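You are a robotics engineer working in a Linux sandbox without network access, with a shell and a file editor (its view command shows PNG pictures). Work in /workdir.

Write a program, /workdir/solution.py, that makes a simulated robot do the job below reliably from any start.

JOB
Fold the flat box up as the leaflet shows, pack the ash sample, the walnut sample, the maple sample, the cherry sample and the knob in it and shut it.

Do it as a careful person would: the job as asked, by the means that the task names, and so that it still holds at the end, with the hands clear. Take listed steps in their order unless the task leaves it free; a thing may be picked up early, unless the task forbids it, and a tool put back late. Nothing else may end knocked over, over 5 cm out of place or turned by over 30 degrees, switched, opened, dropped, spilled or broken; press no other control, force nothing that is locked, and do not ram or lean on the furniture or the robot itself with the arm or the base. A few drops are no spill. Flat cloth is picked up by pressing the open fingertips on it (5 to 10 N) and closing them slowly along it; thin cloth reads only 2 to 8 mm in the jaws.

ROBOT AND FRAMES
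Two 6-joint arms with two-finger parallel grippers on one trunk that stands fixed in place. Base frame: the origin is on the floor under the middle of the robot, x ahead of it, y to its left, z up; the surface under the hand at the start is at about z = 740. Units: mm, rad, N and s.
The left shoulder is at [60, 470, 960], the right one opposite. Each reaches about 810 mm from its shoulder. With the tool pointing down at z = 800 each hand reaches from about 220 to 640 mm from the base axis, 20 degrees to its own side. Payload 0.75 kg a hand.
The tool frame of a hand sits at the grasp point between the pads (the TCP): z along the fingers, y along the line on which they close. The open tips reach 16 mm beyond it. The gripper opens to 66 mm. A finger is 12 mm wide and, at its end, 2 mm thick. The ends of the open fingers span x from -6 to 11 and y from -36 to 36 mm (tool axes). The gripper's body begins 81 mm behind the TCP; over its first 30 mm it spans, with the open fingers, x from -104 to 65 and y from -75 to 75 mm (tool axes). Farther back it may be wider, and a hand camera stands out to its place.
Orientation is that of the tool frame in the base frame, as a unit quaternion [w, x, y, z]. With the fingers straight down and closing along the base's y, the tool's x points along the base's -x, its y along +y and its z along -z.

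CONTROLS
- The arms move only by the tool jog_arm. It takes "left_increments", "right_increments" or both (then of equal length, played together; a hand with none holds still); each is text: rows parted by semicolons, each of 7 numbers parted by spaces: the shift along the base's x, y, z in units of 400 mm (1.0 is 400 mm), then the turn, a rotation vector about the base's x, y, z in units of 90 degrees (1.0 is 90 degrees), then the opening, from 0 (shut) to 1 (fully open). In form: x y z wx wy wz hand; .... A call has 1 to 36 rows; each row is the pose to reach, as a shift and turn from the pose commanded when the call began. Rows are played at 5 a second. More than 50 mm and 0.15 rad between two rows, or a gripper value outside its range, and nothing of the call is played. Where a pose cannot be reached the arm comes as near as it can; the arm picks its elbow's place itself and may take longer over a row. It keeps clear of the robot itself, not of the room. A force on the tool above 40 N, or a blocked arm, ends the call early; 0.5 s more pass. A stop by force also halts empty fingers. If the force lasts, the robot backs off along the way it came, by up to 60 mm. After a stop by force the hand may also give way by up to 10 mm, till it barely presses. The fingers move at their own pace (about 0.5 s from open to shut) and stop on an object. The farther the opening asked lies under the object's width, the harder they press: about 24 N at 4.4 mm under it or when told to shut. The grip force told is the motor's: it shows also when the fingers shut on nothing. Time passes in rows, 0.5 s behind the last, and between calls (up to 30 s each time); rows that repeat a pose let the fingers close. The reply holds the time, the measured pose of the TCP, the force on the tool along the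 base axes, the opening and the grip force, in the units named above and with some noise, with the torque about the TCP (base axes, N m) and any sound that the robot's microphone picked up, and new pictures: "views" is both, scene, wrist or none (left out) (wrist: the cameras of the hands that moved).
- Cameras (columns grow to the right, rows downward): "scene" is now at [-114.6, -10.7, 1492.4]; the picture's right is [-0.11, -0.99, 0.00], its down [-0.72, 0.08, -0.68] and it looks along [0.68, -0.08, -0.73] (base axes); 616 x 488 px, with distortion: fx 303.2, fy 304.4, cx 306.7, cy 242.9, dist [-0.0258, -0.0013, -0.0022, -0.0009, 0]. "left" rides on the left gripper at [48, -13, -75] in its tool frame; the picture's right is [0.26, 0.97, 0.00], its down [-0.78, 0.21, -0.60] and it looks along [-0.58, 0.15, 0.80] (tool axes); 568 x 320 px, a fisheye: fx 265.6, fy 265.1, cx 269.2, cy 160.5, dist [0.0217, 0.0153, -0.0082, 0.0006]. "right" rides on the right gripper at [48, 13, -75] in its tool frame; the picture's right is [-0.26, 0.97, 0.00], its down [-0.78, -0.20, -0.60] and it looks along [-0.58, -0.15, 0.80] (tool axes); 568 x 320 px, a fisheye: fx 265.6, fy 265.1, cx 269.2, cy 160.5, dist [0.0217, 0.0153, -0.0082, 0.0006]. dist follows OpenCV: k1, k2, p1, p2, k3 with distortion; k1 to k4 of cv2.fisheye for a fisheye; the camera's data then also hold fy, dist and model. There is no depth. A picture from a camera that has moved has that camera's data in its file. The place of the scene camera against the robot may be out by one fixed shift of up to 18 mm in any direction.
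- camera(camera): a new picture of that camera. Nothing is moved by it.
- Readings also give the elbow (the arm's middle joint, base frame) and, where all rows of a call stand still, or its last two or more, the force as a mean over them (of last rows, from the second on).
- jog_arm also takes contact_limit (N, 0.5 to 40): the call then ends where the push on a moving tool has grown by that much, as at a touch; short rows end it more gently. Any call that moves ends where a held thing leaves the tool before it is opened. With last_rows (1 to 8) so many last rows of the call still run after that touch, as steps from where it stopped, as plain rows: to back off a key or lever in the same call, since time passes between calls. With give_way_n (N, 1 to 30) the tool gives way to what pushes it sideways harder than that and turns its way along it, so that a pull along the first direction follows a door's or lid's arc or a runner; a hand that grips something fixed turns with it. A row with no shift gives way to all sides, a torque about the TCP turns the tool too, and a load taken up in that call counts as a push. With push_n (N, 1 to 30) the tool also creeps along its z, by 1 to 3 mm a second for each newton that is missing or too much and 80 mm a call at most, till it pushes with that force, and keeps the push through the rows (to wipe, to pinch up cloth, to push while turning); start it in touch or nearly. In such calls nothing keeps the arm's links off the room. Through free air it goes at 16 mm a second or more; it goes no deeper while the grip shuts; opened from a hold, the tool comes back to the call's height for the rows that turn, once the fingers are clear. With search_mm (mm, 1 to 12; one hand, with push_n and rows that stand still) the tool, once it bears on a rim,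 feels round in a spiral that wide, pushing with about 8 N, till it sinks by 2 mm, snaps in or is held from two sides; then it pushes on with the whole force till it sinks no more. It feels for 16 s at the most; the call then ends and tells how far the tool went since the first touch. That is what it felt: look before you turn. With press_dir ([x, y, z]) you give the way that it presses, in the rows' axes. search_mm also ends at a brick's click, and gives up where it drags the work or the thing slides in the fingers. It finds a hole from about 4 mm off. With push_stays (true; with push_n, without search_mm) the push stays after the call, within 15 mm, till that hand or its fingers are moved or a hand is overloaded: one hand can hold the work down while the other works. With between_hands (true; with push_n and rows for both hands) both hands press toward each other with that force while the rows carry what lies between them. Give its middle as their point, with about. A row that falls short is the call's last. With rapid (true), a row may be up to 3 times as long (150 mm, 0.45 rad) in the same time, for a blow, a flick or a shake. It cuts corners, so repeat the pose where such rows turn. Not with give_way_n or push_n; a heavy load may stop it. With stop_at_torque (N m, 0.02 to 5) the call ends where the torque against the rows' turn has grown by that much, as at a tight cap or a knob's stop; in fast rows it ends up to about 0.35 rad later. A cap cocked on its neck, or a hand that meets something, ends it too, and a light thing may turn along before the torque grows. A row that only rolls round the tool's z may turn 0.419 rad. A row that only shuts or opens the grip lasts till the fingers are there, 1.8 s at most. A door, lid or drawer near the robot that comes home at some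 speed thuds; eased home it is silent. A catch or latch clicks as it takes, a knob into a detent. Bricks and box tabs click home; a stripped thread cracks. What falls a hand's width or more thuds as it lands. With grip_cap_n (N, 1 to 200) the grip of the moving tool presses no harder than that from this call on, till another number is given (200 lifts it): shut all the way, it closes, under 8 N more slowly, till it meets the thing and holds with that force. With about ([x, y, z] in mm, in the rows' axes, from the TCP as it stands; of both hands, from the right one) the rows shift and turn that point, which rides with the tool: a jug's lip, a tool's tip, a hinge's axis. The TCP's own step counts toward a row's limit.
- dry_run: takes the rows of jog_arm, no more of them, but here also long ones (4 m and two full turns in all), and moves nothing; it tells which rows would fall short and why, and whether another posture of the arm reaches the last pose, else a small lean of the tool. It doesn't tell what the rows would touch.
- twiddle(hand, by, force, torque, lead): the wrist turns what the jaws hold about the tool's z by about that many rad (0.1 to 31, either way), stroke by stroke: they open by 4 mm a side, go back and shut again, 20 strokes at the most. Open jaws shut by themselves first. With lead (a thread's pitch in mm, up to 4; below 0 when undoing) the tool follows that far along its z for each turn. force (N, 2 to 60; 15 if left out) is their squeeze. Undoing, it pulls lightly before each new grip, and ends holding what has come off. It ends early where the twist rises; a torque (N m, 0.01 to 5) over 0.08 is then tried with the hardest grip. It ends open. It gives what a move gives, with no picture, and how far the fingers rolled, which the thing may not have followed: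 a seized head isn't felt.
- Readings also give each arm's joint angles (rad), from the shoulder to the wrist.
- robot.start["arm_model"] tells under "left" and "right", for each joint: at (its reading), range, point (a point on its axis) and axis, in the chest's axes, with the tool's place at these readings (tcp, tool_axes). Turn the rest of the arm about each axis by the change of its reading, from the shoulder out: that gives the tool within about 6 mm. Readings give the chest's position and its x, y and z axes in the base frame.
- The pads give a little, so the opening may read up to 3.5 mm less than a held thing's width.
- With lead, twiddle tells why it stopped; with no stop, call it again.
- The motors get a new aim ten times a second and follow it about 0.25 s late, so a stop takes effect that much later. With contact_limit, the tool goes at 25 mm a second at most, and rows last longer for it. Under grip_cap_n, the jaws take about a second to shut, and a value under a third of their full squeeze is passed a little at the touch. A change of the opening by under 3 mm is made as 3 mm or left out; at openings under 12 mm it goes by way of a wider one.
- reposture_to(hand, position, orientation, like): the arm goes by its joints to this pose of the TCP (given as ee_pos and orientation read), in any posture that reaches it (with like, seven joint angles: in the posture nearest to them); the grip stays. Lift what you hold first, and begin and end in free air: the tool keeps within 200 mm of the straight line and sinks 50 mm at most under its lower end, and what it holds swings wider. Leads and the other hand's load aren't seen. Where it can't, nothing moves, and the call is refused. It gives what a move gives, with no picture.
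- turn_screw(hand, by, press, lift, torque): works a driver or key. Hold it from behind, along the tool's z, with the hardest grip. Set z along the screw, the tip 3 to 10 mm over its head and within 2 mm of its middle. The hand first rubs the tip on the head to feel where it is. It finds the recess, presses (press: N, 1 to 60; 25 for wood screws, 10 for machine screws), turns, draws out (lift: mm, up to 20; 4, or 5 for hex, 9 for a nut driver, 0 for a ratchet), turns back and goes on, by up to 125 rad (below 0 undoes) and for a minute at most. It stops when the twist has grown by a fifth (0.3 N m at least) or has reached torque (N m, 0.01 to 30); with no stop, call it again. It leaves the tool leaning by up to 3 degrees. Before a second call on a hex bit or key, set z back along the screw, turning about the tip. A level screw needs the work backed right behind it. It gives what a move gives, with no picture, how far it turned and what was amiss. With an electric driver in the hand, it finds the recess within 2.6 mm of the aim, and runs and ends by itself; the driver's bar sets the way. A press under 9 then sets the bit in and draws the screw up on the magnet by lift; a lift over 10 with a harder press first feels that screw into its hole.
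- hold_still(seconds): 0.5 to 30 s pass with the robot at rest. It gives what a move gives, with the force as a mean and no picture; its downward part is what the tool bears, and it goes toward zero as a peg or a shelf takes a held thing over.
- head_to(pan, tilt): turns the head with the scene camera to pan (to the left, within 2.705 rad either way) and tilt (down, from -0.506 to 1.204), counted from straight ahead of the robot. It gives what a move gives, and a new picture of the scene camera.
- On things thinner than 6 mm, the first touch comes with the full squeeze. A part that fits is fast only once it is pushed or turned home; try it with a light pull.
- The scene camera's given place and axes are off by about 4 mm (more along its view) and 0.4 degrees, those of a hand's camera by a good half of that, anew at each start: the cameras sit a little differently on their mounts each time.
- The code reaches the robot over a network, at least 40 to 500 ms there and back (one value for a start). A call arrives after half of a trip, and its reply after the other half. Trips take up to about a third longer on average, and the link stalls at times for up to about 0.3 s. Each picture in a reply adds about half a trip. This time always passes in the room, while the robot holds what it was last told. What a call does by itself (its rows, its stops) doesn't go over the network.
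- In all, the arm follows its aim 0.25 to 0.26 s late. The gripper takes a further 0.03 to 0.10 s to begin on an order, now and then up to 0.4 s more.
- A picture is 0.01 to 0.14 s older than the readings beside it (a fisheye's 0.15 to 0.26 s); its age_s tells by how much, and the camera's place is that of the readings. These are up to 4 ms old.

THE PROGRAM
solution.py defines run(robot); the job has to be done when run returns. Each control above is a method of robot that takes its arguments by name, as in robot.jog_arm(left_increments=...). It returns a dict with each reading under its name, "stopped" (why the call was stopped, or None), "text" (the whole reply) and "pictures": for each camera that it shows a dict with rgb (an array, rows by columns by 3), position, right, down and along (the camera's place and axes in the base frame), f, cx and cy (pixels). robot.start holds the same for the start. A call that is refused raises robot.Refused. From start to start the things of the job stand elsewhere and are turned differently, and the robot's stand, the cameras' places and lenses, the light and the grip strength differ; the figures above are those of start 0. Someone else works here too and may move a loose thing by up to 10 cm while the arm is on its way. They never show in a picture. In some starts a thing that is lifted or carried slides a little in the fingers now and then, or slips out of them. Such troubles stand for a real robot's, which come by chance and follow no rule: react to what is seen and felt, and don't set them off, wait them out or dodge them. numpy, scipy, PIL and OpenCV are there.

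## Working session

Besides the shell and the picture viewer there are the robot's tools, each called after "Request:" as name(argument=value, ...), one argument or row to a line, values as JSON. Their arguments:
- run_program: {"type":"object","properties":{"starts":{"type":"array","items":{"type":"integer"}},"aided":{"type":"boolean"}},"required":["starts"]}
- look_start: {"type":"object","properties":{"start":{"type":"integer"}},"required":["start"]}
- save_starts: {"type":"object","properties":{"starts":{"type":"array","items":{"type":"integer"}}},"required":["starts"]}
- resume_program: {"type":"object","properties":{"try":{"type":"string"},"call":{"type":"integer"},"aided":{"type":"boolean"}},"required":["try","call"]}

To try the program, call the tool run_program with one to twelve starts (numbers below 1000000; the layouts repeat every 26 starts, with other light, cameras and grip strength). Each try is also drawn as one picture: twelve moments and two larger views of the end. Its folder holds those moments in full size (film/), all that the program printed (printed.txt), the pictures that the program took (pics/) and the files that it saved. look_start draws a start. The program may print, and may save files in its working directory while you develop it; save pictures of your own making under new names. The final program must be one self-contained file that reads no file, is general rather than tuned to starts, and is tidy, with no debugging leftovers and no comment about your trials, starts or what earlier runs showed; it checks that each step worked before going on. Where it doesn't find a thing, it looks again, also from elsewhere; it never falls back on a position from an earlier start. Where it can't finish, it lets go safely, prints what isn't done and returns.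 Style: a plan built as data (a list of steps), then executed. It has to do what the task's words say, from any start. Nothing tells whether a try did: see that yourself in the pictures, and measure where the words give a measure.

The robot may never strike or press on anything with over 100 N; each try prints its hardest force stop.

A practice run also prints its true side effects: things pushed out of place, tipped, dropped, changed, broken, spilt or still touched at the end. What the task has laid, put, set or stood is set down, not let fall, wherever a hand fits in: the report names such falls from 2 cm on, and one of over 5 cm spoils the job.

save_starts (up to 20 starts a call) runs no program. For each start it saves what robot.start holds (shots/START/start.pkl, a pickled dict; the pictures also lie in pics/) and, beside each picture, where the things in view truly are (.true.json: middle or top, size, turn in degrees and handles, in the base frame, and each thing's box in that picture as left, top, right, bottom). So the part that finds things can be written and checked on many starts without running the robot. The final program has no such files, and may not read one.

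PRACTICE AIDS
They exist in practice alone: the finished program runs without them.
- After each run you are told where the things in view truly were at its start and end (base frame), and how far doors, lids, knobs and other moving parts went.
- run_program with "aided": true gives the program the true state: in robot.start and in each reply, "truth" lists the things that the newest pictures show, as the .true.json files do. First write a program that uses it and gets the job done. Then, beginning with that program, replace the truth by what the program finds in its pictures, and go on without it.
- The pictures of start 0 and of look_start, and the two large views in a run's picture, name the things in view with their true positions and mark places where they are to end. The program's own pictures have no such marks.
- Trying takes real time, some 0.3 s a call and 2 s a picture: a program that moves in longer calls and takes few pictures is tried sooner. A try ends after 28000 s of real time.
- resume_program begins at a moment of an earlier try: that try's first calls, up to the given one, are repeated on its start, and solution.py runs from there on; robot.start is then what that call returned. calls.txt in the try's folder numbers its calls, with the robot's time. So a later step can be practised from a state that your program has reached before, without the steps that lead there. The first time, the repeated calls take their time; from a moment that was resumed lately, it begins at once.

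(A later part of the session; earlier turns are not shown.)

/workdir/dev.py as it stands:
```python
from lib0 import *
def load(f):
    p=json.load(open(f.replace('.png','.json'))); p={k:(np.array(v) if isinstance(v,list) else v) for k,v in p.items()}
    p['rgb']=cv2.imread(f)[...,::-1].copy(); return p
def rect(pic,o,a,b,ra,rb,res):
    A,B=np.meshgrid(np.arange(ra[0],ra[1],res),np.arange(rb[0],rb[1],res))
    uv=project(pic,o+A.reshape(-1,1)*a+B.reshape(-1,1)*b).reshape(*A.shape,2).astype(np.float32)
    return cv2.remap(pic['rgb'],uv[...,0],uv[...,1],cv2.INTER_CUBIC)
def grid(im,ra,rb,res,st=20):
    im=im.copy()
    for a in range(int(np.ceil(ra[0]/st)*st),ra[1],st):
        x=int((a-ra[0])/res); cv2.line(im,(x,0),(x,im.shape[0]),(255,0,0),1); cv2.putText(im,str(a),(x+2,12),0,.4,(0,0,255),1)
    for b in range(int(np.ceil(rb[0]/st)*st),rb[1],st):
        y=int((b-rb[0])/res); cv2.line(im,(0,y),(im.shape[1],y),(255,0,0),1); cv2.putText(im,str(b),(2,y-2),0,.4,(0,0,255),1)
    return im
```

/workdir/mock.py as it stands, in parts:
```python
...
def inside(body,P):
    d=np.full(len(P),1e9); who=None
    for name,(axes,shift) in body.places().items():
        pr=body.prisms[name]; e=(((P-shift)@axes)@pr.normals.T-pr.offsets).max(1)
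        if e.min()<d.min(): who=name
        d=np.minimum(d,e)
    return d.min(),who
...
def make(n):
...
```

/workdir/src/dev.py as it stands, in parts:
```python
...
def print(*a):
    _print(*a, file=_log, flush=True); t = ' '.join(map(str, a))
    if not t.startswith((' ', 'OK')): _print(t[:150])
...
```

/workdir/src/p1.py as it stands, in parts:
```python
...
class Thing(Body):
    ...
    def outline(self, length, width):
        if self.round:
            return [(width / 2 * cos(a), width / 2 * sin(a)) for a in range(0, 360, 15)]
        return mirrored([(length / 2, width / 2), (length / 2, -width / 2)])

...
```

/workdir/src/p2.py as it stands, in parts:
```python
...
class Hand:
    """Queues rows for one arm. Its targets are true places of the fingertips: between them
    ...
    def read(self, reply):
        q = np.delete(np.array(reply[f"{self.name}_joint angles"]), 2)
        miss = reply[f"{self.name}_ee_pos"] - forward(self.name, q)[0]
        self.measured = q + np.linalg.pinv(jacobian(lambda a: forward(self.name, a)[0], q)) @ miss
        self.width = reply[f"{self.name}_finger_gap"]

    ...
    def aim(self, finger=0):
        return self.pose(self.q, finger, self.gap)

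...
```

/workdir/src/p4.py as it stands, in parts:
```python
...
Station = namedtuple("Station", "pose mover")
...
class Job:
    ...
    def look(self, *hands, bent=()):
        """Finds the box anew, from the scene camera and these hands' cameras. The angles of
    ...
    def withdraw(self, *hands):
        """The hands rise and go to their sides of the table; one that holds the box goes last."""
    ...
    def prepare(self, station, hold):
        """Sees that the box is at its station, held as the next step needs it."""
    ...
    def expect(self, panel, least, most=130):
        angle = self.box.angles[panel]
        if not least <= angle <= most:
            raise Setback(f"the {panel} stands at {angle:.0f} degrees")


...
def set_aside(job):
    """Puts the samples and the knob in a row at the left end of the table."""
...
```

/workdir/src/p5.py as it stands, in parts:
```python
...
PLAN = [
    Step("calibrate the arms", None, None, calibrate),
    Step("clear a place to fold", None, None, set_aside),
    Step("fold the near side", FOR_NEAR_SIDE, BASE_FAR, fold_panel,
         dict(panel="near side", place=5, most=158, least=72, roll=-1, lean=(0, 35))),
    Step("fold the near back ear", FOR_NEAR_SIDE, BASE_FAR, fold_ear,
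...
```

```bash
cd /workdir && cat src/p5.py
```

```text
# ---------------------------------------------------------------- folding

SPRING_BACK, ELASTIC = 0.6, 12      # a crease keeps this share of its bend beyond this angle


def rest_after(bend):
    return max(0, SPRING_BACK * (bend - ELASTIC))


class Crease:
    """The inner face of one finger bends a panel about a crease that lies on the table, while
    the other hand holds the box against the push. tool gives the orientation for each angle."""

    def __init__(self, job, hand, place, outward, length, tool):
        self.job, self.hand, self.holder = job, hand, getattr(job, job.hold.hand)
        self.hinge, self.outward, self.length = np.array([*place, 1.5]), outward, length
        self.tool, self.finger = tool, np.sign(tool(0)[:, 1] @ outward)
        self.rest, self.torque, self.squeeze = 0, 140, 7

    def at(self, angle, radius):
        """A point of the panel's outer face."""
        return self.hinge + radius * raised(self.outward, angle) - 1.5 * raised(self.outward, angle + 90)

    def tip(self):
        """How far outside the crease and how far over it the fingertip is."""
        tip = self.hand.now(self.finger) - on_corner(self.hinge, self.hand.aim()[1])
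        return np.array([tip @ self.outward, tip[2]])

    def push(self, point, force, angle=0, **how):
        axes = self.tool(angle)
        self.hand.line(on_corner(point, axes), axes, force=force, finger=self.finger, **how)
        self.holder.line(force=-force * [1, 1, 0] - Z * self.job.hold.force,
                         rows=len(self.hand.rows) - len(self.holder.rows))

    def force(self, angle):
        """What bends the crease, and presses the edge against the finger so that it holds."""
        bending = self.torque / self.length * np.clip((angle - self.rest) / ELASTIC, 0, 1)
        inward = bending * cos(angle) / max(sin(angle), 0.02) + np.interp(angle, [30, 70], [7, 0])
        return (bending * raised(self.outward, angle + 90)
                - np.clip(inward, 0, self.squeeze) * raised(self.outward, angle))

    def lift(self, enough):
        """Raises the panel's edge off the table by friction, till the finger can get under it."""
        job, start = self.job, on_corner(self.at(0, self.length + 5), self.tool(0))
        job.hover(self.hand, start, self.tool(0), FULL_GAP, self.finger, 45)
        for self.squeeze in (7, 9, 6, 10):
            job.descend(self.hand, on_corner(self.at(0, self.length + 5), self.tool(0)), self.tool(0), self.finger)
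            self.push(self.at(0, self.length + 5), -3 * Z, step=2)
            self.push(self.at(0, self.length), -self.outward * (self.squeeze + 3) - 3 * Z, step=2)
            job.play(2)
            out, up = self.tip()
            if abs(out - self.length) > 8:
                raise Setback("the finger does not meet the edge of the card")
            self.hinge += self.outward * (out + 0.7 - self.length) + Z * (up + 1.5) / 2
            most = 0
            for stage in ((1, 2, 3), (4.5, 6, 8), (10, 12, 14), (17, 20, 23), (26, 29, 32), (35, 38, 41)):
                for angle in stage:
                    self.push(self.at(angle, self.length - 0.7), self.force(angle), step=3)
                job.play()
                if norm(self.tip()) < self.length - 5:
                    break
                most = heading(self.tip() + [0, 1.5])
                if most > enough:
                    break
            self.rest = max(self.rest, rest_after(most))
            self.push(self.at(most, self.length + 8) + Z * 4 * (most < 8), NO_FORCE, step=4)
            self.push(self.at(0, self.length + 8) + Z * 2, NO_FORCE, step=6)
            job.play()
            if most > enough - 5:
                return
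        raise Setback("the edge of the card slips off the finger")

    def overlapping(self, angle):
        """Where the fingertip is when the panel, at this angle, bears on the finger's face."""
        overlap = min(self.length * sin(self.rest) - 1, 14)
        if angle <= 90:
            return self.at(angle, self.length) - Z * overlap
        return self.at(angle, self.length - overlap)

    def angle(self):
        tip = self.tip()
        if tip[0] > 1.5:
            return np.degrees(np.arccos(min(1, (tip[0] - 1.5) / self.length)))
        return (heading(tip) + np.degrees(np.arcsin(1.5 / norm(tip)))) % 360

    def follow(self, angle, force, step):
        self.push(self.overlapping(angle), force, angle, step=step,
                  gap=np.interp(angle, [60, 100], [FULL_GAP, 30]))

    def bend(self, most):
        """In stages, learning the crease's torque from how far the finger falls behind."""
        stages = [a for a in (25, 35, 45, 55, 65, 78, 90, 105, 120, 135, 150) if self.rest + 1 < a < most - 5]
        start = self.rest
        for end in [self.rest + 1, *stages, most]:
            for angle in np.linspace(start, end, int((end - start) / 5) + 2)[1:]:
                self.follow(angle, self.force(angle), 4)
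            self.job.play()
            start = end
            if end > 45:
                self.torque += np.clip(np.radians(end - self.angle()) * self.length ** 2 / 4, -50, 50)

    def bear_down(self, most):
        for _ in range(6):
            short = most - self.angle()
            if short < 1.5:
                break
            force = self.hand.force + raised(self.outward, most + 90) * np.clip(short, 2, 5)
            self.push(self.overlapping(most), force, most, rows=3)
            self.job.play(2)
        return self.angle()

    def let_back(self, most):
        end = rest_after(most) - 22
        for angle in np.linspace(most, end, 10)[1:]:
            self.follow(angle, self.hand.force * 0.6 * (angle > end), 6)
        self.hand.by(Z * 60, step=15)
        self.job.play()


def fold_panel(job, panel, place, most, least, roll, lean=(0, 0), toe=(-3, -3)):
    """The right hand raises a side, a wing or the flap, and bends it far enough to stand."""
    box, (_, hinge, outward, outline) = job.box, PANELS[panel]
    length = ((np.array(outline) - hinge) @ outward).max()
    outward, along = np.array([*outward, 0.0]), np.abs([*outward[::-1], 0.0])

    def tool(angle):
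        return leaning(outward, -along, np.interp(angle, [50, 90], lean), np.interp(angle, [90, 130], toe), roll)

    crease = Crease(job, job.right, hinge + place * along[:2], outward, length, tool)
    if box.angles[panel] < 20:
        crease.lift(30)
    else:
        crease.rest = box.angles[panel]
        start = on_corner(crease.overlapping(crease.rest) + outward * 14, tool(crease.rest))
        job.hover(job.right, start, tool(crease.rest), FULL_GAP, crease.finger)
        job.descend(job.right, start, tool(crease.rest), crease.finger)
    crease.bend(most)
    box.angles[panel] = rest_after(crease.bear_down(most))
    crease.let_back(most)
    ears = [name for name in PANELS if PANELS[name][0] == panel]
    box.angles.update(dict.fromkeys(ears, -32.0))
    job.look(job.left, job.right, bent=[panel, *ears])
    job.expect(panel, least)


def fold_ear(job, hand, panel, roll, most=170):
    """The fingers close over the corner between an ear and its side till both lie together."""
    hand, box = getattr(job, hand), job.box
    side, hinge, along, _ = PANELS[panel]
    outward, along = np.array([*PANELS[side][2], 0.0]), np.array([*along, 0.0])

    def astride(angle, radius, back=0):
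        up, out = raised(outward, box.angles[side]), raised(outward, box.angles[side] - 90)
        fingers = -up * cos(12) - along * sin(12)
        inward = -out * cos(angle / 2) - along * sin(angle / 2)
        reach = max(5, (9.4 if roll > 0 else 14.8) - 20 * (fingers @ inward))
        corner = outward * 91.5 + [*hinge, 1.5] + up * 30
        return (corner + inward * (radius * sin(angle / 2) - 1.5 * cos(angle / 2) - reach - back),
                frame(fingers, roll * np.cross(fingers, inward)),
                min(FULL_GAP, 2 * radius * cos(angle / 2) + 3 * sin(angle / 2)))

    def radius(angle):
        return np.interp(angle, [0, 60, 110, 150], [32, 36, 46, 52])

    job.hover(hand, *astride(-45, 34, 10))
    hand.line(*astride(-45, 34, 10), step=12)
    job.play(settle=True)
    for angle in (-35, *range(-20, 141, 10), most - 10, most, most):
        hand.line(*astride(angle, radius(angle)), step=6)
        if angle in (40, 100, 140):
            job.play()
    job.play()
    for angle in range(150, 79, -10):
        hand.line(*astride(angle, min(radius(angle), 40), 2), step=8)
    hand.by(Z * 60, step=12)
    job.play()
    box.angles[panel] = rest_after(most)
    job.look(hand, bent=[panel])
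    job.expect(panel, 65)


def on_inner_wall(front, rolled, radius, off):
    """A point off the inner wall's outer face, for the front wall's angle and how far the inner
    wall is rolled over against it."""
    return (np.array([0, 91.5, 1.5]) + 51 * raised(Y, front) + 7.5 * raised(Y, front + rolled * 0.55)
            + radius * raised(Y, front + rolled) - off * raised(Y, front + rolled + 90))


def raise_front_wall(job):
    """Lifts the inner wall's edge and pushes on till the front wall has been upright."""
    axes = leaning(Y, X, 0, -3)
    crease = Crease(job, job.left, (0, 144.5), Y, 54, lambda angle: axes)
    crease.lift(36)
    crease.bend(55)
    for front in range(5, 91, 5):
        rolled = np.interp(front, [0, 50], [55, 35])
        point = (on_inner_wall(front, rolled, 35, 1.5) if front + rolled >= 90
                 else on_inner_wall(front, rolled, 48.5, 1.5) - 13.5 * Z)
        crease.push(point, -Y * np.interp(front, [0, 45], [4, 2]), step=5,
                    gap=np.interp(front, [45, 80], [FULL_GAP, 30]))
        if front % 30 == 0:
            job.play()
    for rolled in range(40, 81, 10):
        crease.push(on_inner_wall(90, rolled, 35, 1.5), 3 * raised(Y, 180 + rolled), step=5)
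    job.play()
    for front, rolled in [(90, a) for a in range(70, 19, -10)] + [(a, 20) for a in (80, 65, 50, 35)]:
        crease.push(on_inner_wall(front, rolled, 35, 1.5), NO_FORCE, step=8)
    job.left.by(Z * 70, step=15)
    job.play()
    job.box.angles.update({"front wall": 45.0, "wall top": 25.0, "inner wall": 8.0})
    job.look(job.left, bent=["front wall", "wall top"])
    job.expect("front wall", 25)


def roll_inner_wall(job):
    """The back of one finger rolls the inner wall over the ears; then both pinch it home."""
    hand, axes = job.left, leaning(Y, X, 0, -3)
    finger, start = -np.sign(axes[1, 1]), on_inner_wall(45, 20, 35, 20)
    job.hover(hand, start, axes, FULL_GAP, finger, 60)
    hand.line(start, axes, finger=finger, step=15)
    job.play(settle=True)
    for front in range(50, 91, 5):
        hand.line(on_inner_wall(front, 35, 35, 6), force=-2 * Y, finger=finger, step=5)
    for rolled in (*range(45, 106, 10), *range(110, 151, 5)):
        off, gap, down, back = [np.interp(rolled, [start, 90], span) for start, span in
                                ((25, (4, 1.5)), (45, (FULL_GAP, 50)), (25, (1, 4)), (25, (3, 0)))]
        hand.line(on_inner_wall(90, rolled, np.interp(rolled, [100, 150], [35, 45]), off), gap=gap,
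                  force=-down * Z - back * Y, finger=finger, step=4)
        if rolled in (105, 135, 150):
            job.play()
    hand.line(np.array([0, 58, 3.0]), force=-4 * Z, finger=finger, step=3)
    job.play(2)
    for gap in (28, 0, 0):
        hand.line(np.array([0, 93 - max(gap, 10.5) / 2, 4]), gap=gap, force=NO_FORCE, rows=2)
        job.play(3)
    pinched = hand.width
    hand.line(gap=35, rows=3)
    job.play(2)
    hand.by(Z * 70, step=15)
    job.play()
    if not 6 < pinched < 14:
        raise Setback("the inner wall does not lie against the front wall")
    job.box.angles.update({"front wall": 90.0, "wall top": 72.0, "inner wall": 108.0})


def lock_tabs(job):
    """Pushes the inner wall down between the fingers till both tabs click, and flattens its top."""
    hand, point, axes = job.left, np.array([0, 89, 16.0]), leaning(Y, X, 0, 3)
    if job.rig.clicks < 2:
        job.hover(hand, point, axes, 35, height=58)
        job.descend(hand, point - Z * 4, axes)
        hand.line(gap=0, rows=2)
        job.play(5, grip_cap_n=12)
        for force in (5, 10, 15, 20, 25):
            if job.rig.clicks < 2 and hand.now()[2] > 7:
                hand.line(hand.now(), force=-Z * force, rows=2)
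                job.play(2)
        hand.line(hand.now(), force=NO_FORCE, rows=2)
        hand.line(gap=35, rows=3)
        job.play(2, grip_cap_n=200)
        hand.by(Z * 70, step=15)
        job.play()
    if job.rig.clicks < 2:
        raise Setback("the tabs have not both clicked")
    point, axes = np.array([0, 86, 54.0]), leaning(X, Y, 0)
    job.hover(hand, point, axes, FULL_GAP, height=35)
    job.press(hand, point, axes, FULL_GAP, 15)
    job.ease(hand)
    hand.by(Z * 40, step=10)
    job.play()
    job.box.angles.update({"wall top": 88.0, "inner wall": 92.0})


# ---------------------------------------------------------------- the lid

def on_lid(back, lid, distance, off=0):
    """A point of the lid at a distance from its crease, or off it toward the inside."""
    return (np.array([0, -91.5, 1.5]) + 51.3 * raised(-Y, back) + distance * raised(-Y, back + lid)
            + off * raised(-Y, back + lid + 90))


def behind_lid(axes, back, lid, distance):
    """Where the fingertips are when their corners bear on the lid's outside."""
    return on_lid(back, lid, distance, -1.5) - axes[:, 0] * 5 * np.clip(
        3 * axes[:, 0] @ raised(-Y, back + lid + 90), -1, 1)


def lift_lid(job):
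    """Pulls the lid up by its flap, so that the back crease keeps it clear of the table."""
    hand = job.right

    def on_flap(back):
        flap = raised(-Y, back + np.interp(back, [0, 30], [85, 72]))
        return (on_lid(back, 0, 172.8) + 22 * (flap - X), frame(X - flap, np.cross(flap, X)))

    point, axes = on_flap(0)
    job.hover(hand, point - axes[:, 2] * 60, axes, 40, height=0)
    hand.line(point, axes)
    hand.line(gap=0, rows=3)
    job.play(2)
    for back in range(3, 64, 3):
        hand.line(*on_flap(back), force=2 * raised(-Y, back) + raised(-Y, back + 90), step=12)
    job.play()
    for back in range(63, 29, -4):
        hand.line(*on_flap(back), force=NO_FORCE, step=15)
    hand.line(gap=50, rows=3)
    hand.by(-hand.aim()[1][:, 2] * 60, step=15)
    job.play()
    job.box.angles.update({"back wall": 16.0, "lid": 1.0, "flap": 73.0})
    job.look(hand, bent=["back wall"])
    job.expect("back wall", 11)


def push_lid_up(job):
    """The fingers go under the lid's end and push till the back wall is upright. They slide
    outward as they go, since pushing toward the box would buckle the lid's crease."""
    hand, axes = job.right, leaning(X, -Y, 57)
    rest = job.box.angles["back wall"] + 0.77 * job.box.angles["lid"]

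    def under(back, overlap):
        return on_lid(back, 0, 173.7, -1.5) - overlap * raised(-Y, max(back, 45.5)) - axes[:, 0] * 5

    start = np.maximum(under(rest - 8, 28), [-np.inf, -np.inf, 36])
    job.hover(hand, start - Y * 100, axes, 50, height=50)
    hand.line(start - Y * 60, axes, step=25)
    job.play(settle=True)
    hand.line(start, step=10)
    path = [(under(back, np.interp(back, [rest, 99], [28, 14])), back)
            for back in np.arange(99, max(rest, 22) - 3, -3)[::-1]]
    for point, back in path:
        hand.line(point, force=raised(-Y, back), step=12)
    job.play()
    return path


def raise_back_wall(job):
    hand = job.right
    for point, back in push_lid_up(job)[::-2]:
        hand.line(point, force=NO_FORCE, step=20)
    hand.by(-Y * 60, step=20)
    job.play()
    job.box.angles.update({"back wall": 32.0, "lid": 1.0})
    job.look(bent=["back wall"])
    job.expect("back wall", 22)


def shut_lid(job):
    """The right hand swings the lid down, and the left one tucks its flap in on the way."""
    left, right = job.left, job.right

    def lower(lid, down=0, step=8):
        axes = leaning(X, -Y, np.interp(lid, [20, 70], [57, 45]))
        right.line(behind_lid(axes, 90, lid, 100 + lid / 20), axes, step=step,
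                   force=raised(-Y, 90 + lid) - Z * down)

    def before_flap(lid, flap):
        return on_lid(90, lid, 173.2) + 27 * raised(-Y, 90 + lid + flap) - 4.5 * raised(-Y, 180 + lid + flap)

    push_lid_up(job)
    for lid in (8, *range(12, 37, 3), *range(39, 56, 2)):
        lower(lid, step=10)
    job.play()
    job.ease(left)
    job.hold = None
    left.line(np.array([0, 112, 80.0]))
    job.play(settle=True)
    for lid in range(57, 73, 2):
        lower(lid)
    job.play()
    for flap in (70, 80, 90, 100, 108):
        left.line(before_flap(71, flap), force=-3 * Y * (flap > 75), step=4)
    job.play(2)
    for lid in range(72, 81):
        lower(lid, 2, 20)
        left.line(before_flap(lid, 108) + Z * (lid - 71) * 0.4, step=20)
    job.play(2)
    left.line(np.array([0, 110, 75.0]), force=NO_FORCE)
    job.play()
    for lid in range(81, 90):
        lower(lid, 2, 20)
    job.play(2)
    right.by(Z * 40 - Y * 30, force=NO_FORCE)
    job.play()
    job.withdraw()
    job.box.angles.update({"back wall": 89.0, "lid": 90.0, "flap": 90.0})
    job.look(bent=["lid"])
    job.expect("lid", 84)


# ---------------------------------------------------------------- the plan

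ATTEMPTS = 4

# Where the box has to be for both arms to reach its parts, and how it gets there.
FOR_NEAR_SIDE = Station((435, -55, 0), drag)
FOR_FAR_SIDE = Station((378, -72, -4), tow_by_side)
FOR_FRONT = Station((412, 42, 0), tow_by_side)
FOR_LID = Station((420, 122, 0), tow_by_front)

# How one hand presses the box on the table while the other works.
BASE_FAR = Hold("left", (45, 20, 3), 38, 1, 66, 20)
BASE_NEAR = Hold("left", (-35, 20, 3), 35, 1, 40, 20)
BASE_BACK = Hold("right", (0, -35, 3), 40, 1, 0, 20)
BASE_MIDDLE = Hold("left", (0, 10, 3), 18, 1, 66, 12)
LID_NEAR = Hold("left", (-30, -200, 3), 40, -1, 40, 20)
LID_FAR = Hold("left", (35, -200, 3), 40, -1, 20, 20)
LID_MIDDLE = Hold("left", (0, -190, 3), 40, -1, 40, 20)
FRONT_WALL = Hold("left", (0, 88, 54), 50, 1, 60, 8)

Step = namedtuple("Step", "title station hold action details", defaults=[{}])

PLAN = [
    Step("calibrate the arms", None, None, calibrate),
    Step("clear a place to fold", None, None, set_aside),
    Step("fold the near side", FOR_NEAR_SIDE, BASE_FAR, fold_panel,
         dict(panel="near side", place=5, most=158, least=72, roll=-1, lean=(0, 35))),
    Step("fold the near back ear", FOR_NEAR_SIDE, BASE_FAR, fold_ear,
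         dict(hand="right", panel="near back ear", roll=-1)),
    Step("fold the far side", FOR_FAR_SIDE, BASE_NEAR, fold_panel,
         dict(panel="far side", place=5, most=158, least=72, roll=1, lean=(12, 35))),
    Step("fold the far back ear", FOR_FAR_SIDE, BASE_NEAR, fold_ear,
         dict(hand="right", panel="far back ear", roll=1)),
    Step("fold the far front ear", FOR_FRONT, BASE_BACK, fold_ear,
         dict(hand="left", panel="far front ear", roll=1)),
    Step("fold the near front ear", FOR_FRONT, BASE_BACK, fold_ear,
         dict(hand="left", panel="near front ear", roll=-1)),
    Step("raise the front wall", FOR_FRONT, BASE_BACK, raise_front_wall),
    Step("roll the inner wall over the ears", FOR_FRONT, BASE_BACK, roll_inner_wall),
    Step("lock the tabs", FOR_FRONT, BASE_BACK, lock_tabs),
    Step("fold the far wing", FOR_LID, LID_NEAR, fold_panel,
         dict(panel="far wing", place=-215, most=171, least=80, roll=1, lean=(12, 30))),
    Step("fold the near wing", FOR_LID, LID_FAR, fold_panel,
         dict(panel="near wing", place=-215, most=171, least=80, roll=-1, lean=(0, 30))),
    Step("fold the flap", FOR_LID, LID_MIDDLE, fold_panel,
         dict(panel="flap", place=0, most=160, least=70, roll=-1, toe=(-3, -30))),
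    Step("lift the lid", FOR_LID, BASE_MIDDLE, lift_lid),
    Step("raise the back wall", FOR_LID, BASE_MIDDLE, raise_back_wall),
    Step("pack the ash sample", FOR_LID, None, pack, dict(name="ash sample", place=(-41, -41, -90))),
    Step("pack the walnut sample", FOR_LID, None, pack, dict(name="walnut sample", place=(-41, 36, -90))),
    Step("pack the maple sample", FOR_LID, None, pack, dict(name="maple sample", place=(17, -41, -90))),
    Step("pack the cherry sample", FOR_LID, None, pack, dict(name="cherry sample", place=(17, 36, -90))),
    Step("pack the knob", FOR_LID, None, pack, dict(name="knob", place=(63, 0, 0))),
    Step("shut the lid", FOR_LID, FRONT_WALL, shut_lid),
]


def carry_out(job, step):
    """Tries a step a few times; returns whether it worked."""
    for _ in range(ATTEMPTS):
        try:
            job.prepare(step.station, step.hold)
            step.action(job, **step.details)
            return True
        except (Setback, job.robot.Refused) as trouble:
            print(f"{step.title}: {trouble}")
            try:
                job.recover()
            except (Setback, job.robot.Refused) as trouble:
                print(f"backing out: {trouble}")
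    return False


def run(robot):
    job = Job(robot)
    for number, step in enumerate(PLAN):
        if not carry_out(job, step):
            print("Not done:", "; ".join(left.title for left in PLAN[number:]))
            return
    print("The box is folded, packed and shut.")
```

```bash
cd /workdir && cat src/dev.py mk.py mock.py off2.py mont.py build.sh
```

```text
# ---- DEV
import pickle, base64, traceback, time as _time
np.set_printoptions(precision=1, suppress=True, linewidth=220)
TN = {'right side':'near side','left side':'far side','right front ear':'near front ear','left front ear':'far front ear','right back ear':'near back ear','left back ear':'far back ear','right lid wing':'near wing','left lid wing':'far wing','lid flap':'flap'}
def _short(n): return ''.join(w[0] for w in n.split()) if ' ' in n else n
_print, _log = print, open('log.txt', 'w')
def print(*a):
    _print(*a, file=_log, flush=True); t = ' '.join(map(str, a))
    if not t.startswith((' ', 'OK')): _print(t[:150])
class Spy:
    def __init__(s, robot):
        s.r, s.Refused, s.start, s.n, s.t = robot, robot.Refused, robot.start, 0, robot.start.get('time', 0); s.A = {}; s.T = {}; s.told = {}; s.note(robot.start)
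    def note(s, reply):
        s.t = reply.get('time', s.t); s.last = reply
        if any(t['name'] == 'flat box' for t in reply.get('truth', [])): s.F = {t['name']: t for t in reply['truth']}
        for t in reply.get('truth', []):
            s.T[t['name']] = t
            if 'now' in t and t['name'].startswith('flat box '): s.A[TN.get(t['name'][9:], t['name'][9:])] = t['now']
        if reply.get('stopped'): print('   STOP', s.n, reply['stopped'][:150])
        for l in reply['text'].splitlines():
            if l.startswith('heard') or 'short' in l or 'reach' in l: print('   >>', s.n, l[:150])
    def __getattr__(s, name):
        def call(**kw):
            reply = getattr(s.r, name)(**kw); s.n += 1; s.note(reply); return reply
        return call
    def pose(s):
        t = s.F['flat box']; o = np.array(t['centre'][:2]); y = t['yaw'] + 180
        M = [((0, 0), o)]
        for k, piv, up in (('right side', (-91.5, 0), []), ('left side', (91.5, 0), []), ('front wall', (0, 91.5), []), ('back wall', (0, -91.5), []), ('lid', (0, -142.8), ['back wall']), ('lid flap', (0, -316), ['back wall', 'lid'])):
            if 'flat box ' + k in s.F and all(abs(s.A.get(n, 99)) < 3 for n in up): M.append((piv, np.array(s.F['flat box ' + k]['pivot'][:2])))
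        R = about(Z, y); A = np.array([[1, 0, -(R @ [*p, 0])[1]] for p, _ in M] + [[0, 1, (R @ [*p, 0])[0]] for p, _ in M] + [[0, 0, 60]]); e = np.array([c - o - (R @ [*p, 0])[:2] for p, c in M])
        d = np.linalg.lstsq(A, np.r_[e[:, 0], e[:, 1], 0], rcond=None)[0]
        return np.array([*(o + d[:2]), wrap(y + np.degrees(d[2]))])
    def changes(s):
        c = {k: v for k, v in s.A.items() if abs(v - s.told.get(k, 0)) > 1.5}; s.told.update(c)
        return ' '.join(f'{_short(k)}={v:.0f}' for k, v in c.items())
_look, _adjust, _sight, _put, _find, _lift, _bear = Job.look, adjust, sight, put, find_things, Crease.lift, Crease.bear_down
LASTFIT = [None]
def adjust(*a):
    LASTFIT[0] = r = _adjust(*a); return r
def _err(job):
    e = job.box.pose - job.robot.pose(); g = getattr(job, 'gauge', np.zeros(3))
    d = about(Z, g[2])[:2, :2] @ (job.box.pose[:2] - getattr(job, 'g0', job.box.pose)[:2]) - (job.box.pose[:2] - getattr(job, 'g0', job.box.pose)[:2])
    return e - g - [*d, 0]
def look(job, *hands, bent=()):
    spy = job.robot; before = job.box.pose.copy()
    try: _look(job, *hands, bent=bent)
    finally:
        if spy.T:
            off = ' '.join(f'{_short(k)} {v:.0f}/{spy.A[k]:.0f}' for k, v in job.box.angles.items() if k in spy.A and (k in bent or abs(v - spy.A[k]) > 5))
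            if VERBOSE or bent or norm(_err(job)[:2]) > 2.5 or off: print(f'   look{spy.n} {"".join(h.name[0] for h in hands)} {job.box.pose} err{_err(job)} fit{LASTFIT[0][0]}/{LASTFIT[0][1]} {off}')
        elif bent: print(f'   look{spy.n} {job.box.pose} fit{LASTFIT[0][0]}/{LASTFIT[0][1]}', {_short(k): round(job.box.angles[k]) for k in bent})
Job.look = look
def _terr(job, th):
    t = job.robot.T.get(th.name)
    if t: return np.array([*(th.pose[:2] - t['centre'][:2] - getattr(job, 'gauge', np.zeros(3))[:2]), 0 if th.round else wrap(th.pose[2] - t['yaw'] - 90, 180), t['centre'][2] - th.floor - th.height / 2, t['tilt']])
def sight(job, th, *a):
    b = _terr(job, th)
    try: _sight(job, th, *a)
    finally:
        if VERBOSE or b is None or np.abs(_terr(job, th)).max() > 3.5: print(f'   sight{job.robot.n} {th.name} {th.pose} before{b} after{_terr(job, th)} fit{LASTFIT[0][0]}/{LASTFIT[0][1]}')
def put(job, th, *a):
    w = job.left.width
    try: _put(job, th, *a)
    finally:
        if VERBOSE or not job.robot.T or np.abs(_terr(job, th)).max() > 3.5: print(f'   put{job.robot.n} {th.name} w{w} err{_terr(job, th)}')
def lift(c, enough):
    try: _lift(c, enough)
    finally: print(f'   lift{c.job.robot.n} squeeze {c.squeeze} rest {c.rest:.0f} hinge {c.hinge} {c.job.robot.changes()}')
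Crease.lift = lift
def bear(c, most):
    a = _bear(c, most); print(f'   bent{c.job.robot.n} {a:.0f} torque {c.torque:.0f} F{c.hand.force} {c.job.robot.changes()}'); return a
Crease.bear_down = bear
_play = Rig.play
def play(rig, *a, **k):
    _play(rig, *a, **k)
    if TRACE[0]:
        c = rig.robot.changes()
        print(f'      {rig.robot.n}', *[f'{h.name[0]}{h.now()} d{h.now() - h.aim()[0]} g{h.width:.0f}' for h in rig.hands if norm(h.q - REST[h.name]) > .01], c, rig.robot.T['flat box']['centre'] if rig.robot.T else '')
Rig.play = play
TRACE = [False]
def run(robot):
    spy = Spy(robot); job = Job(spy); first = 0
    if STATE:
        first, state, calls = pickle.loads(base64.b64decode(STATE))
        for o, d in zip([job.box, job.left, job.right, *job.things.values()], state['objects']): o.__dict__.update(d)
        job.scene_errors, job.gauge, job.g0, job.rig.clicks, job.rig.calls = state['misc']; spy.n = calls
        if first: job.station, job.hold = PLAN[first - 1].station, PLAN[first - 1].hold if state['held'] else None
    for number, step in list(enumerate(PLAN))[first:LAST + 1]:
        TRACE[0] = number in TRACED; c0 = _time.process_time()
        try: ok = carry_out(job, step)
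        except Exception: print(' ' + traceback.format_exc()); print('CRASH', number, traceback.format_exc()[-300:]); return
        if number == 0 and spy.T:
            job.gauge, job.g0 = job.box.pose - spy.pose(), job.box.pose.copy(); print('   gauge', job.gauge, 'fit', LASTFIT[0][0].sum(), LASTFIT[0][1].sum())
        print(f'{"OK" if ok else "FAILED"} {number} {step.title} call {spy.n} t {spy.t} cpu {_time.process_time() - c0:.0f}', spy.changes())
        if not ok: break
        objs = [{k: v for k, v in o.__dict__.items() if k not in ('prisms', 'body')} for o in [job.box, job.left, job.right, *job.things.values()]]
        pickle.dump((number + 1, dict(objects=objs, held=job.hold is not None, misc=(job.scene_errors, getattr(job, 'gauge', np.zeros(3)), getattr(job, 'g0', np.zeros(3)), job.rig.clicks, job.rig.calls)), spy.n), open(f'state{number}.pkl', 'wb'))
import sys,glob,base64,subprocess,argparse,pickle
a=argparse.ArgumentParser(); a.add_argument('--last',type=int,default=99); a.add_argument('--trace',default=''); a.add_argument('--quiet',action='store_true'); a.add_argument('--attempts',type=int); a.add_argument('--resume',nargs=2); a.add_argument('--extra',default=''); a=a.parse_args()
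subprocess.run(['./build.sh','src/dev.py']+a.extra.split()); st=None
if a.resume:
    d=open(f'runs/{a.resume[0]}/state{a.resume[1]}.pkl','rb').read(); st=base64.b64encode(d); print('resume',a.resume[0],'call',pickle.loads(d)[2])
open('solution.py','a').write(f'\nSTATE={st!r}\nLAST={a.last}\nTRACED=[{a.trace}]\nVERBOSE={not a.quiet}\n'+(f'ATTEMPTS={a.attempts}\n' if a.attempts else ''))
import solution as S, pickle, json, glob, sys, numpy as np
from solution import *
np.set_printoptions(precision=1,suppress=True,linewidth=200)
class Refused(Exception): pass
class Bot:
    Refused=Refused
    def __init__(s,n): s.start=pickle.load(open(f'shots/{n}/start.pkl','rb')); s.T={t['name']:t for t in json.load(open(glob.glob(f'shots/{n}/pics/*scene.true.json')[0]))['things']}
def inside(body,P):
    d=np.full(len(P),1e9); who=None
    for name,(axes,shift) in body.places().items():
        pr=body.prisms[name]; e=(((P-shift)@axes)@pr.normals.T-pr.offsets).max(1)
        if e.min()<d.min(): who=name
        d=np.minimum(d,e)
    return d.min(),who
LOG={}
def note(k,v,info=''):
    if v<LOG.get(k,(1e9,))[0]: LOG[k]=(round(float(v),2),info)
osweep=Hand.sweep
def sweep(self,q,gap):
    n=len(self.rows); osweep(self,q,gap)
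    for r in self.rows[n:]:
        P=self.outline(r.q,r.gap)[0]; note('swing-box',*inside(JOB.box,P)); note('swing-z',P[:,2].min()-740)
        for t in JOB.things.values():
            if t.seen: note('swing-thing',*inside(t,P))
Hand.sweep=sweep
def play(self,hold=1,settle=False,loaded=False,**o):
    qs=[h.rows or [Row(*h.command,h.gap,h.q)] for h in self.hands]; n=max(map(len,qs)); self.calls+=1; self.time=getattr(self,'time',0)+(n+hold)*.2+.8
    for k in {*range(0,n,3),n-1}:
        rows=[q[min(k,len(q)-1)] for q in qs]; note('room',self.room(rows))
        for h,r in zip(self.hands,rows):
            if h.rows:
                P=h.outline(r.q,r.gap)[0]; P=P[P[:,1]<170]; note('-x',-P[:,0].max() if len(P) else 0); note('elbow',r.q[2]); note('wrist',r.q[4]); note('-lift',-r.q[1])
    for h in self.hands: h.rows=[]; h.measured=h.q; h.width=max(h.gap,10)
Rig.play=play
Job.look=lambda s,*a,**k:None
S.holds=lambda h,t:True
def sight(job,thing,point,axes,gap): job.left.swing(point+Z*70+axes[:,0]*25,axes,gap); job.play()
S.sight=sight
S.find_things=lambda job:job.withdraw()
def make(n):
    global JOB
    b=Bot(n); JOB=job=Job(b); t=b.T['flat box']; job.box.pose[:]=*t['centre'][:2],wrap(t['yaw']+180)
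    for k,th in job.things.items():
        if k in b.T: th.pose[:]=*b.T[k]['centre'][:2],b.T[k]['yaw']+90
        else: th.pose[:]=*SLOTS[-1],; print('missing',k)
        th.seen=True
    for h in job.rig.hands: h.q=h.measured=REST[h.name]
    job.rig.clicks=0
    return job
def show(tag): print(tag,' '.join(f'{k}={v[0]}{"("+v[1]+")" if v[1] else ""}' for k,v in LOG.items())); LOG.clear()
if __name__=='__main__':
  if sys.argv[1]=='start':
    om,op=S.move,S.pull_closer
    def move(job,th,axes,*a): print(f'   {th.name[:5]} {th.pose[:2].round()} t{np.degrees(np.arccos(-axes[2,2])):.0f}',end=''); om(job,th,axes,*a)
    def pull(job,th): print(f'   PULL {th.name[:5]} {th.pose.round()}',end=''); op(job,th)
    S.move,S.pull_closer=move,pull
    for n in range(26):
        job=make(n)
        try:
            for h in job.rig.hands:
                c=0
                for _,q in zip(range(10),viewpoints(h,np.random.default_rng(0))): h.q=q; c+=1
                h.q=REST[h.name]
                if c<10: print('few viewpoints',c)
            set_aside(job); print(); show(n); job.prepare(PLAN[2].station,None); show('   drag')
        except Setback as e: print(n,'SETBACK',e)
  else:
    off=np.array([float(v) for v in sys.argv[2:5]]); job=make(21); set_aside(job); LOG.clear()
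    for st in PLAN[2:]:
        try:
            if st.action is lock_tabs: job.rig.clicks=2
            job.prepare(Station(tuple(st.station.pose+off),st.station.mover),st.hold); st.action(job,**st.details)
        except Setback as e: print('SETBACK',e); job.hold=None; [setattr(h,'rows',[]) for h in job.rig.hands]
        show(f'{st.title[:22]:22} {job.rig.time:.0f}')
from solution import *
import pickle,json,glob,re
np.set_printoptions(precision=1,suppress=True,linewidth=200)
class H: pass
def state(run,k):
    return pickle.load(open(f'runs/{run}/state{k}.pkl','rb'))[1]
def load(f,st):
    j=json.load(open(f[:-3]+'json')); j={k:(np.array(v) if isinstance(v,list) else v) for k,v in j.items()}; j['rgb']=cv2.imread(f)[...,::-1].copy(); name=f[:-4].split('_')[-1]; j.setdefault('model','pinhole')
    if 'f' not in j: j['f']=j['fx']
    if name=='scene': return View(j,None,st['misc'][0])
    s=SIDE[name]; M=np.array([[.26*s,.97,0],[-.78,.205*s,-.6],[-.58,.15*s,.8]]).T; u,_,vt=np.linalg.svd(M); M=u@vt
    R=np.column_stack([j[a] for a in('right','down','along')])@M.T; u,_,vt=np.linalg.svd(R); R=u@vt
    h=H(); h.name=name; h.measured=inverse(name,j['position']-R@[48,-13*s,-75],R); h.errors=st['objects'][1 if name=='left' else 2]['errors']
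    return View(j,h)
def overlay(v,bodies,scale=1):
    im=np.clip(v.rgb[...,::-1]*220,0,255).astype(np.uint8).copy(); im=cv2.resize(im,None,fx=scale,fy=scale)
    for b in bodies:
        for p in ((v.project(b.rims()[0])+.5)*scale-.5).round().astype(int): cv2.circle(im,tuple(map(int,p)),0,(0,0,255))
    return im
import cv2,glob,sys,numpy as np
# mont.py out cols scale files...   (wrist pictures are turned upright)
out,cols,sc=sys.argv[1],int(sys.argv[2]),float(sys.argv[3]); ims=[]
for f in sys.argv[4:]:
    im=cv2.imread(f)
    if f.endswith(('left.png','right.png')): im=im[::-1,::-1].copy()
    elif im.shape[0]==488: im=cv2.resize(im[150:390,95:521],(568,320),interpolation=cv2.INTER_CUBIC)
    im=(255*np.clip(im/np.percentile(im,97),0,1)**0.7).astype(np.uint8)
    im=cv2.resize(im,None,fx=sc,fy=sc,interpolation=cv2.INTER_CUBIC if sc>1 else cv2.INTER_AREA); cv2.putText(im,f.split('/')[-1][:-4],(5,18),0,.55,(0,0,255),2); ims.append(im)
while len(ims)%cols: ims.append(ims[0]*0)
cv2.imwrite(out,np.vstack([np.hstack(ims[i:i+cols]) for i in range(0,len(ims),cols)]))
#!/bin/sh
cd /workdir; (cat src/p1.py; echo; echo; cat src/p2.py; echo; echo; cat src/p3.py src/p4.py src/p5.py "$@") > solution.py
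```

```bash
cd /workdir && sed -i 's/{"("+v\[1\]+")" if v\[1\] else ""}/{"("+str(v[1])+")" if v[1]!="" else ""}/' mock.py && ./build.sh && time python3 mock.py fold 0 0 0
```

```text
fold the near side     222 swing-box=41.9(near side) swing-z=44.9 swing-thing=109.06(0) room=23.86 -x=-556.07 elbow=0.94 wrist=0.44 -lift=-1.08
fold the near back ear 245 swing-box=42.22(near side) swing-z=92.86 swing-thing=284.49(0) room=29.3 -x=-447.12 elbow=1.6 wrist=0.54 -lift=-0.55
fold the far side      326 swing-box=28.47(near side) swing-z=45.21 swing-thing=109.33(0) room=23.83 -x=-577.68 elbow=0.94 wrist=0.54 -lift=-1.08
fold the far back ear  350 swing-box=39.69(far side) swing-z=91.72 swing-thing=318.76(0) room=38.9 -x=-612.22 elbow=1.21 wrist=0.88 -lift=-0.81
fold the far front ear 408 swing-box=39.9(near back ear) swing-z=69.79 swing-thing=98.51(0) room=55.7 -x=-653.47 elbow=0.72 wrist=0.54 -lift=-1.04
fold the near front ea 430 swing-box=41.33(near side) swing-z=90.12 swing-thing=103.54(0) room=51.32 -x=-556.36 elbow=1.25 wrist=0.53 -lift=-0.69
raise the front wall   477 swing-box=19.75(near front ear) swing-z=44.9 swing-thing=26.9(0) room=36.13 -x=-518.5 elbow=1.25 wrist=0.57 -lift=-0.85
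roll the inner wall ov 505 swing-box=35.22(far tab) swing-z=123.49 swing-thing=105.38(1) room=50.11 -x=-518.5 elbow=1.43 wrist=0.88 -lift=-0.75
lock the tabs          516 swing-box=21.66(wall top) swing-z=73.39 swing-thing=88.51(0) room=53.54 -x=-520.96 elbow=1.39 wrist=1.05 -lift=-0.67
fold the far wing      595 swing-box=39.42(near side) swing-z=45.21 swing-thing=95.46(0) room=20.84 -x=-607.01 elbow=0.79 wrist=0.55 -lift=-1.09
fold the near wing     662 swing-box=31.06(far wing) swing-z=44.9 swing-thing=112.63(0) room=18.52 -x=-576.25 elbow=0.89 wrist=0.43 -lift=-1.12
fold the flap          729 swing-box=41.9(flap) swing-z=44.9 swing-thing=112.55(0) room=46.81 -x=-536.69 elbow=0.89 wrist=0.62 -lift=-1.12
lift the lid           766 swing-box=20.27(flap) swing-z=60.24 swing-thing=79.46(0) room=52.3 -x=-526.5 elbow=0.93 wrist=0.59 -lift=-1.0
raise the back wall    788 swing-box=3.76(flap) swing-z=49.6 swing-thing=332.21(0) room=24.62 -x=-495.0 elbow=1.34 wrist=0.74 -lift=-0.67
pack the ash sample    821 swing-box=35.14(near wing) swing-z=77.0 swing-thing=59.0(0) room=229.54 -x=-495.0 elbow=1.33 wrist=0.66 -lift=-0.79
pack the walnut sample 846 swing-box=50.77(near side) swing-z=77.0 swing-thing=55.0(1) room=229.54 -x=-473.78 elbow=1.32 wrist=0.81 -lift=-0.64
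pack the maple sample  872 swing-box=46.83(wall top) swing-z=77.0 swing-thing=55.0(1) room=235.78 -x=-596.0 elbow=0.87 wrist=1.05 -lift=-1.03
pack the cherry sample 898 swing-box=51.28(far side) swing-z=77.0 swing-thing=59.0(0) room=235.77 -x=-512.63 elbow=1.05 wrist=0.55 -lift=-0.79
pack the knob          923 swing-box=48.03(wall top) swing-z=82.0 swing-thing=60.0(1) room=311.22 -x=-604.91 elbow=1.01 wrist=1.0 -lift=-0.93
shut the lid           982 swing-box=-1.23(flap) swing-z=91.46 swing-thing=70.46(0) room=61.16 -x=-589.5 elbow=0.79 wrist=0.67 -lift=-1.1
real	0m6.752s
user	0m6.624s
sys	0m0.054s
```

```bash
cd /workdir && for o in "10 0 0" "-10 0 0" "0 10 0" "0 -10 0" "0 0 4" "0 0 -4" "10 -10 3" "10 10 -3"; do echo "== $o"; python3 mock.py fold $o | awk '/SETBACK/{print; getline; print "   in", substr($0,1,22); next} {match($0,/room=[-0-9.]+/); r=substr($0,RSTART+5,RLENGTH-5)+0; if (r<10) print "   room", r, substr($0,1,22)}'; done
```

```text
== 10 0 0
== -10 0 0
== 0 10 0
== 0 -10 0
== 0 0 4
SETBACK the right hand cannot reach [573. -83. 743.]
   in fold the far wing     
== 0 0 -4
== 10 -10 3
== 10 10 -3
```

```bash
cd /workdir && grep -n "def raiselid" -A32 fold.py | head -80; grep -n "def shut" -A40 fold.py | head -70
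```

```text
144:def raiselid(x,b0,b1=99):
145-    g=x.g; r=g.right; U,V=x.B[:,0],x.B[:,1]; x.touch=('flap','lid','bw'); R=lean(U,-V,57,0,1); e=lambda a:-V*np.cos(rad(a))+Z*np.sin(rad(a))
146-    at=lambda b,ov:x.W(0,-91.5,1.5)+225*e(b)-1.5*e(b+90)-ov*e(max(b,45.5))-R[:,0]*5
147-    p=at(b0-8,28); p[2]=max(p[2],740+36); r.swing(p-V*70+Z*90,R,50); r.line(p-V*60,step=25); g.play(learn=True); r.line(p,step=10); g.play(); x.rep('under',r)
148-    for part in (np.arange(b0-2,50,3),range(51,76,3),range(78,b1+1,3)):
149-        for b in part: r.line(at(b,np.interp(b,[b0,b1],[28,14])),step=12,force=e(b))
150-        if len(part): g.play(); x.box(); x.rep(f'raised {b}',r); print({k:x.A[k] for k in ('bw','lid','flap') if k in x.A})
151-    return at
152-def pack(x):
153-    g=x.g; l=g.left
154-    for n,u,v in (('ash',-41,-41),('walnut',-41,36),('maple',17,-41),('cherry',17,36),('knob',63,0)):
155-        t=x.item(n); kn=n=='knob'; w=34 if kn else 48; h=14 if kn else 8; p=np.array([*t['centre'][:2],740.+h]); az=0 if kn else (t['yaw']+180+90)%180-180; az=az+180 if az<-135 else az; tilt=reach(l,p,az,tilts=range(0,16,5))
156-        land(g,l,p,tool(az,tilt),w+16); l.line(p,step=3); l.line(gap=w-7,n=3); g.play(2); l.by(Z*85,step=15); q=x.W(u,v,3+h); l.line(q+Z*82,tool(x.yaw+(0 if kn else -90),tilt),step=25); g.play(learn=True)
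157-        l.line(q+Z*22,step=15); g.play(learn=True); l.line(q+Z*4,step=6); g.play(learn=True); l.line(q,step=2); l.line(gap=w+4,n=3); g.play(); l.by(Z*85,step=15); g.play(); print(n,((np.array(x.item(n)['centre'])-x.o)@x.B),x.item(n)['yaw'])
158-def shut(x,d=100):
159-    g=x.g; r,l=g.right,g.left; U,V=x.B[:,0],x.B[:,1]; e=lambda a:-V*np.cos(rad(a))+Z*np.sin(rad(a)); x.touch=('flap','lid','bw','top','fw','in')
160-    def st(tag): x.box(); x.rep(tag,r,l); print('    ',{k:x.A.get(k) for k in ('bw','lid','flap','Nw','Fw','Nbe','Fbe')})
161-    RL=lean(U,V,50,0,1); hold(g,l,x.W(0,88,54),RL,f=8,gap=60)
162-    raiselid(x,32); x.touch=('flap','lid','bw','top','fw','in'); Rr=lambda lam:lean(U,-V,np.interp(lam,[20,70],[57,45]),0,1)
163-    r.line(lidtip(x,Rr(12),90,8,d),step=10,force=[0,0,0])
164-    for part in (range(12,37,3),range(39,56,2)):
165-        for lam in part: r.line(lidtip(x,Rr(lam),90,lam,d+lam/20),Rr(lam),force=e(90+lam),step=8)
166-        g.play(); st(f'lam {lam}')
167-    l.line(force=[0,0,0],n=2); l.line(x.W(0,112,80),step=8); g.play(learn=True)
168-    for lam in range(57,73,2): r.line(lidtip(x,Rr(lam),90,lam,d+lam/20),Rr(lam),force=e(90+lam),step=8)
169-    g.play(); st(f'lam {lam}'); x.save('s15')
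170-def tuckflap(x,d=100):
171-    g=x.g; r,l=g.right,g.left; U,V=x.B[:,0],x.B[:,1]; e=lambda a:-V*np.cos(rad(a))+Z*np.sin(rad(a)); x.touch=('flap','lid','bw','top','fw','in'); Rr=lambda lam:lean(U,-V,45,0,1)
172-    def st(tag): x.box(); x.rep(tag,r,l); print('    ',{k:x.A.get(k) for k in ('bw','lid','flap','Nw','Fw','Nbe','Fbe')})
173-    fl=lambda lam,f:chain(x,90,lam,173.2)+27*e(90+lam+f)-4.5*e(180+lam+f)
174-    for f in (70,80,90,100,108): l.line(fl(71,f),step=4,force=-V*3*(f>75))
175-    g.play(2); st('flap in')
176-    for lam in range(72,81): r.line(lidtip(x,Rr(lam),90,lam,d+lam/20),force=e(90+lam)-2*Z,step=20); l.line(fl(lam,108)+Z*(lam-71)*.4,step=20)
158:def shut(x,d=100):
159-    g=x.g; r,l=g.right,g.left; U,V=x.B[:,0],x.B[:,1]; e=lambda a:-V*np.cos(rad(a))+Z*np.sin(rad(a)); x.touch=('flap','lid','bw','top','fw','in')
160-    def st(tag): x.box(); x.rep(tag,r,l); print('    ',{k:x.A.get(k) for k in ('bw','lid','flap','Nw','Fw','Nbe','Fbe')})
161-    RL=lean(U,V,50,0,1); hold(g,l,x.W(0,88,54),RL,f=8,gap=60)
162-    raiselid(x,32); x.touch=('flap','lid','bw','top','fw','in'); Rr=lambda lam:lean(U,-V,np.interp(lam,[20,70],[57,45]),0,1)
163-    r.line(lidtip(x,Rr(12),90,8,d),step=10,force=[0,0,0])
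164-    for part in (range(12,37,3),range(39,56,2)):
165-        for lam in part: r.line(lidtip(x,Rr(lam),90,lam,d+lam/20),Rr(lam),force=e(90+lam),step=8)
166-        g.play(); st(f'lam {lam}')
167-    l.line(force=[0,0,0],n=2); l.line(x.W(0,112,80),step=8); g.play(learn=True)
168-    for lam in range(57,73,2): r.line(lidtip(x,Rr(lam),90,lam,d+lam/20),Rr(lam),force=e(90+lam),step=8)
169-    g.play(); st(f'lam {lam}'); x.save('s15')
170-def tuckflap(x,d=100):
171-    g=x.g; r,l=g.right,g.left; U,V=x.B[:,0],x.B[:,1]; e=lambda a:-V*np.cos(rad(a))+Z*np.sin(rad(a)); x.touch=('flap','lid','bw','top','fw','in'); Rr=lambda lam:lean(U,-V,45,0,1)
172-    def st(tag): x.box(); x.rep(tag,r,l); print('    ',{k:x.A.get(k) for k in ('bw','lid','flap','Nw','Fw','Nbe','Fbe')})
173-    fl=lambda lam,f:chain(x,90,lam,173.2)+27*e(90+lam+f)-4.5*e(180+lam+f)
174-    for f in (70,80,90,100,108): l.line(fl(71,f),step=4,force=-V*3*(f>75))
175-    g.play(2); st('flap in')
176-    for lam in range(72,81): r.line(lidtip(x,Rr(lam),90,lam,d+lam/20),force=e(90+lam)-2*Z,step=20); l.line(fl(lam,108)+Z*(lam-71)*.4,step=20)
177-    g.play(2); st('lowered')
178-    l.line(x.W(0,110,75),force=[0,0,0]); g.play(); st('left off')
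179-    for lam in range(81,91): r.line(lidtip(x,Rr(lam),90,lam,d+lam/20),force=e(90+lam)-4*Z,step=20)
180-    g.play(2); st('down')
181-    l.line(x.W(0,100,85)); l.line(x.W(0,72,80)); l.line(x.W(0,72,58),step=4); l.line(force=[0,0,-10],n=3); g.play(2); st('pressed')
182-    r.by(Z*40-V*30,force=[0,0,0]); g.play(); st('right off'); l.by(Z*50,force=[0,0,0],step=5); g.play(); st('left off'); away(g,l); away(g,r); g.last=x.r.hold_still(seconds=5); st('end')
```

```bash
cd /workdir && cat > /tmp/m2.py <<'E'
import sys; sys.argv=['x']
sys.path.insert(0,'/workdir')
import mock as M
from mock import *
os=Hand.sweep
def sw(self,q,gap):
    n=len(self.rows); a=self.aim()[0]; os(self,q,gap)
    d=[inside(M.JOB.box,self.outline(r.q,r.gap)[0])[0] for r in self.rows[n:]]
    if min(d)<15: print('   ',self.name,a,'->',self.aim()[0],np.array(d))
Hand.sweep=sw
job=make(21); set_aside(job)
for st in PLAN[2:]:
    print(st.title)
    if st.action is lock_tabs: job.rig.clicks=2
    job.prepare(st.station,st.hold); st.action(job,**st.details)
E
python3 /tmp/m2.py | grep -B1 '\->'
```

```text
raise the back wall
    right [ -64.4 -269.1  179.7] -> [   0.  -397.2   86. ] [44.  27.3 12.1  3.8  7.5  6.6  7.3 11.6 18.8 19.4 16.9 17.2 19.2 23.4 25.5 29.1 31.9 36.1 42.  53.1 62.2 72.3 81.3]
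--
shut the lid
    right [  0.  -13.6  99.7] -> [ -92.5 -452.   160. ] [ 35.7  12.6   6.    2.6  17.    8.6   1.3  -1.   11.9  -1.2  27.1  53.1  75.1  87.8 100. ]
```

```bash
cd /workdir && python3 - <<'E'
import re
s=open('src/p5.py').read()
s=s.replace('''    job.look(hand, bent=["back wall"])
    job.expect("back wall", 11)''','''    job.withdraw(hand)
    job.look(hand, bent=["back wall"])
    job.expect("back wall", 11)''')
s=s.replace("Station((420, 122, 0), tow_by_front)","Station((418, 120, -1), tow_by_front)")
open('src/p5.py','w').write(s)
E
./build.sh; for o in "0 0 0" "8 0 3" "-8 0 -3" "0 8 3" "0 -8 -3" "-8 -8 3" "8 8 -3"; do echo "== $o"; python3 mock.py fold $o | awk '/SETBACK/{print; getline; print "   in", substr($0,1,22); next} {match($0,/room=[-0-9.]+/); r=substr($0,RSTART+5,RLENGTH-5)+0; if (r<10) print "   room", r, substr($0,1,22)}'; done; python3 mk.py --quiet --attempts 2
```

```text
== 0 0 0
== 8 0 3
== -8 0 -3
== 0 8 3
== 0 -8 -3
== -8 -8 3
== 8 8 -3
```

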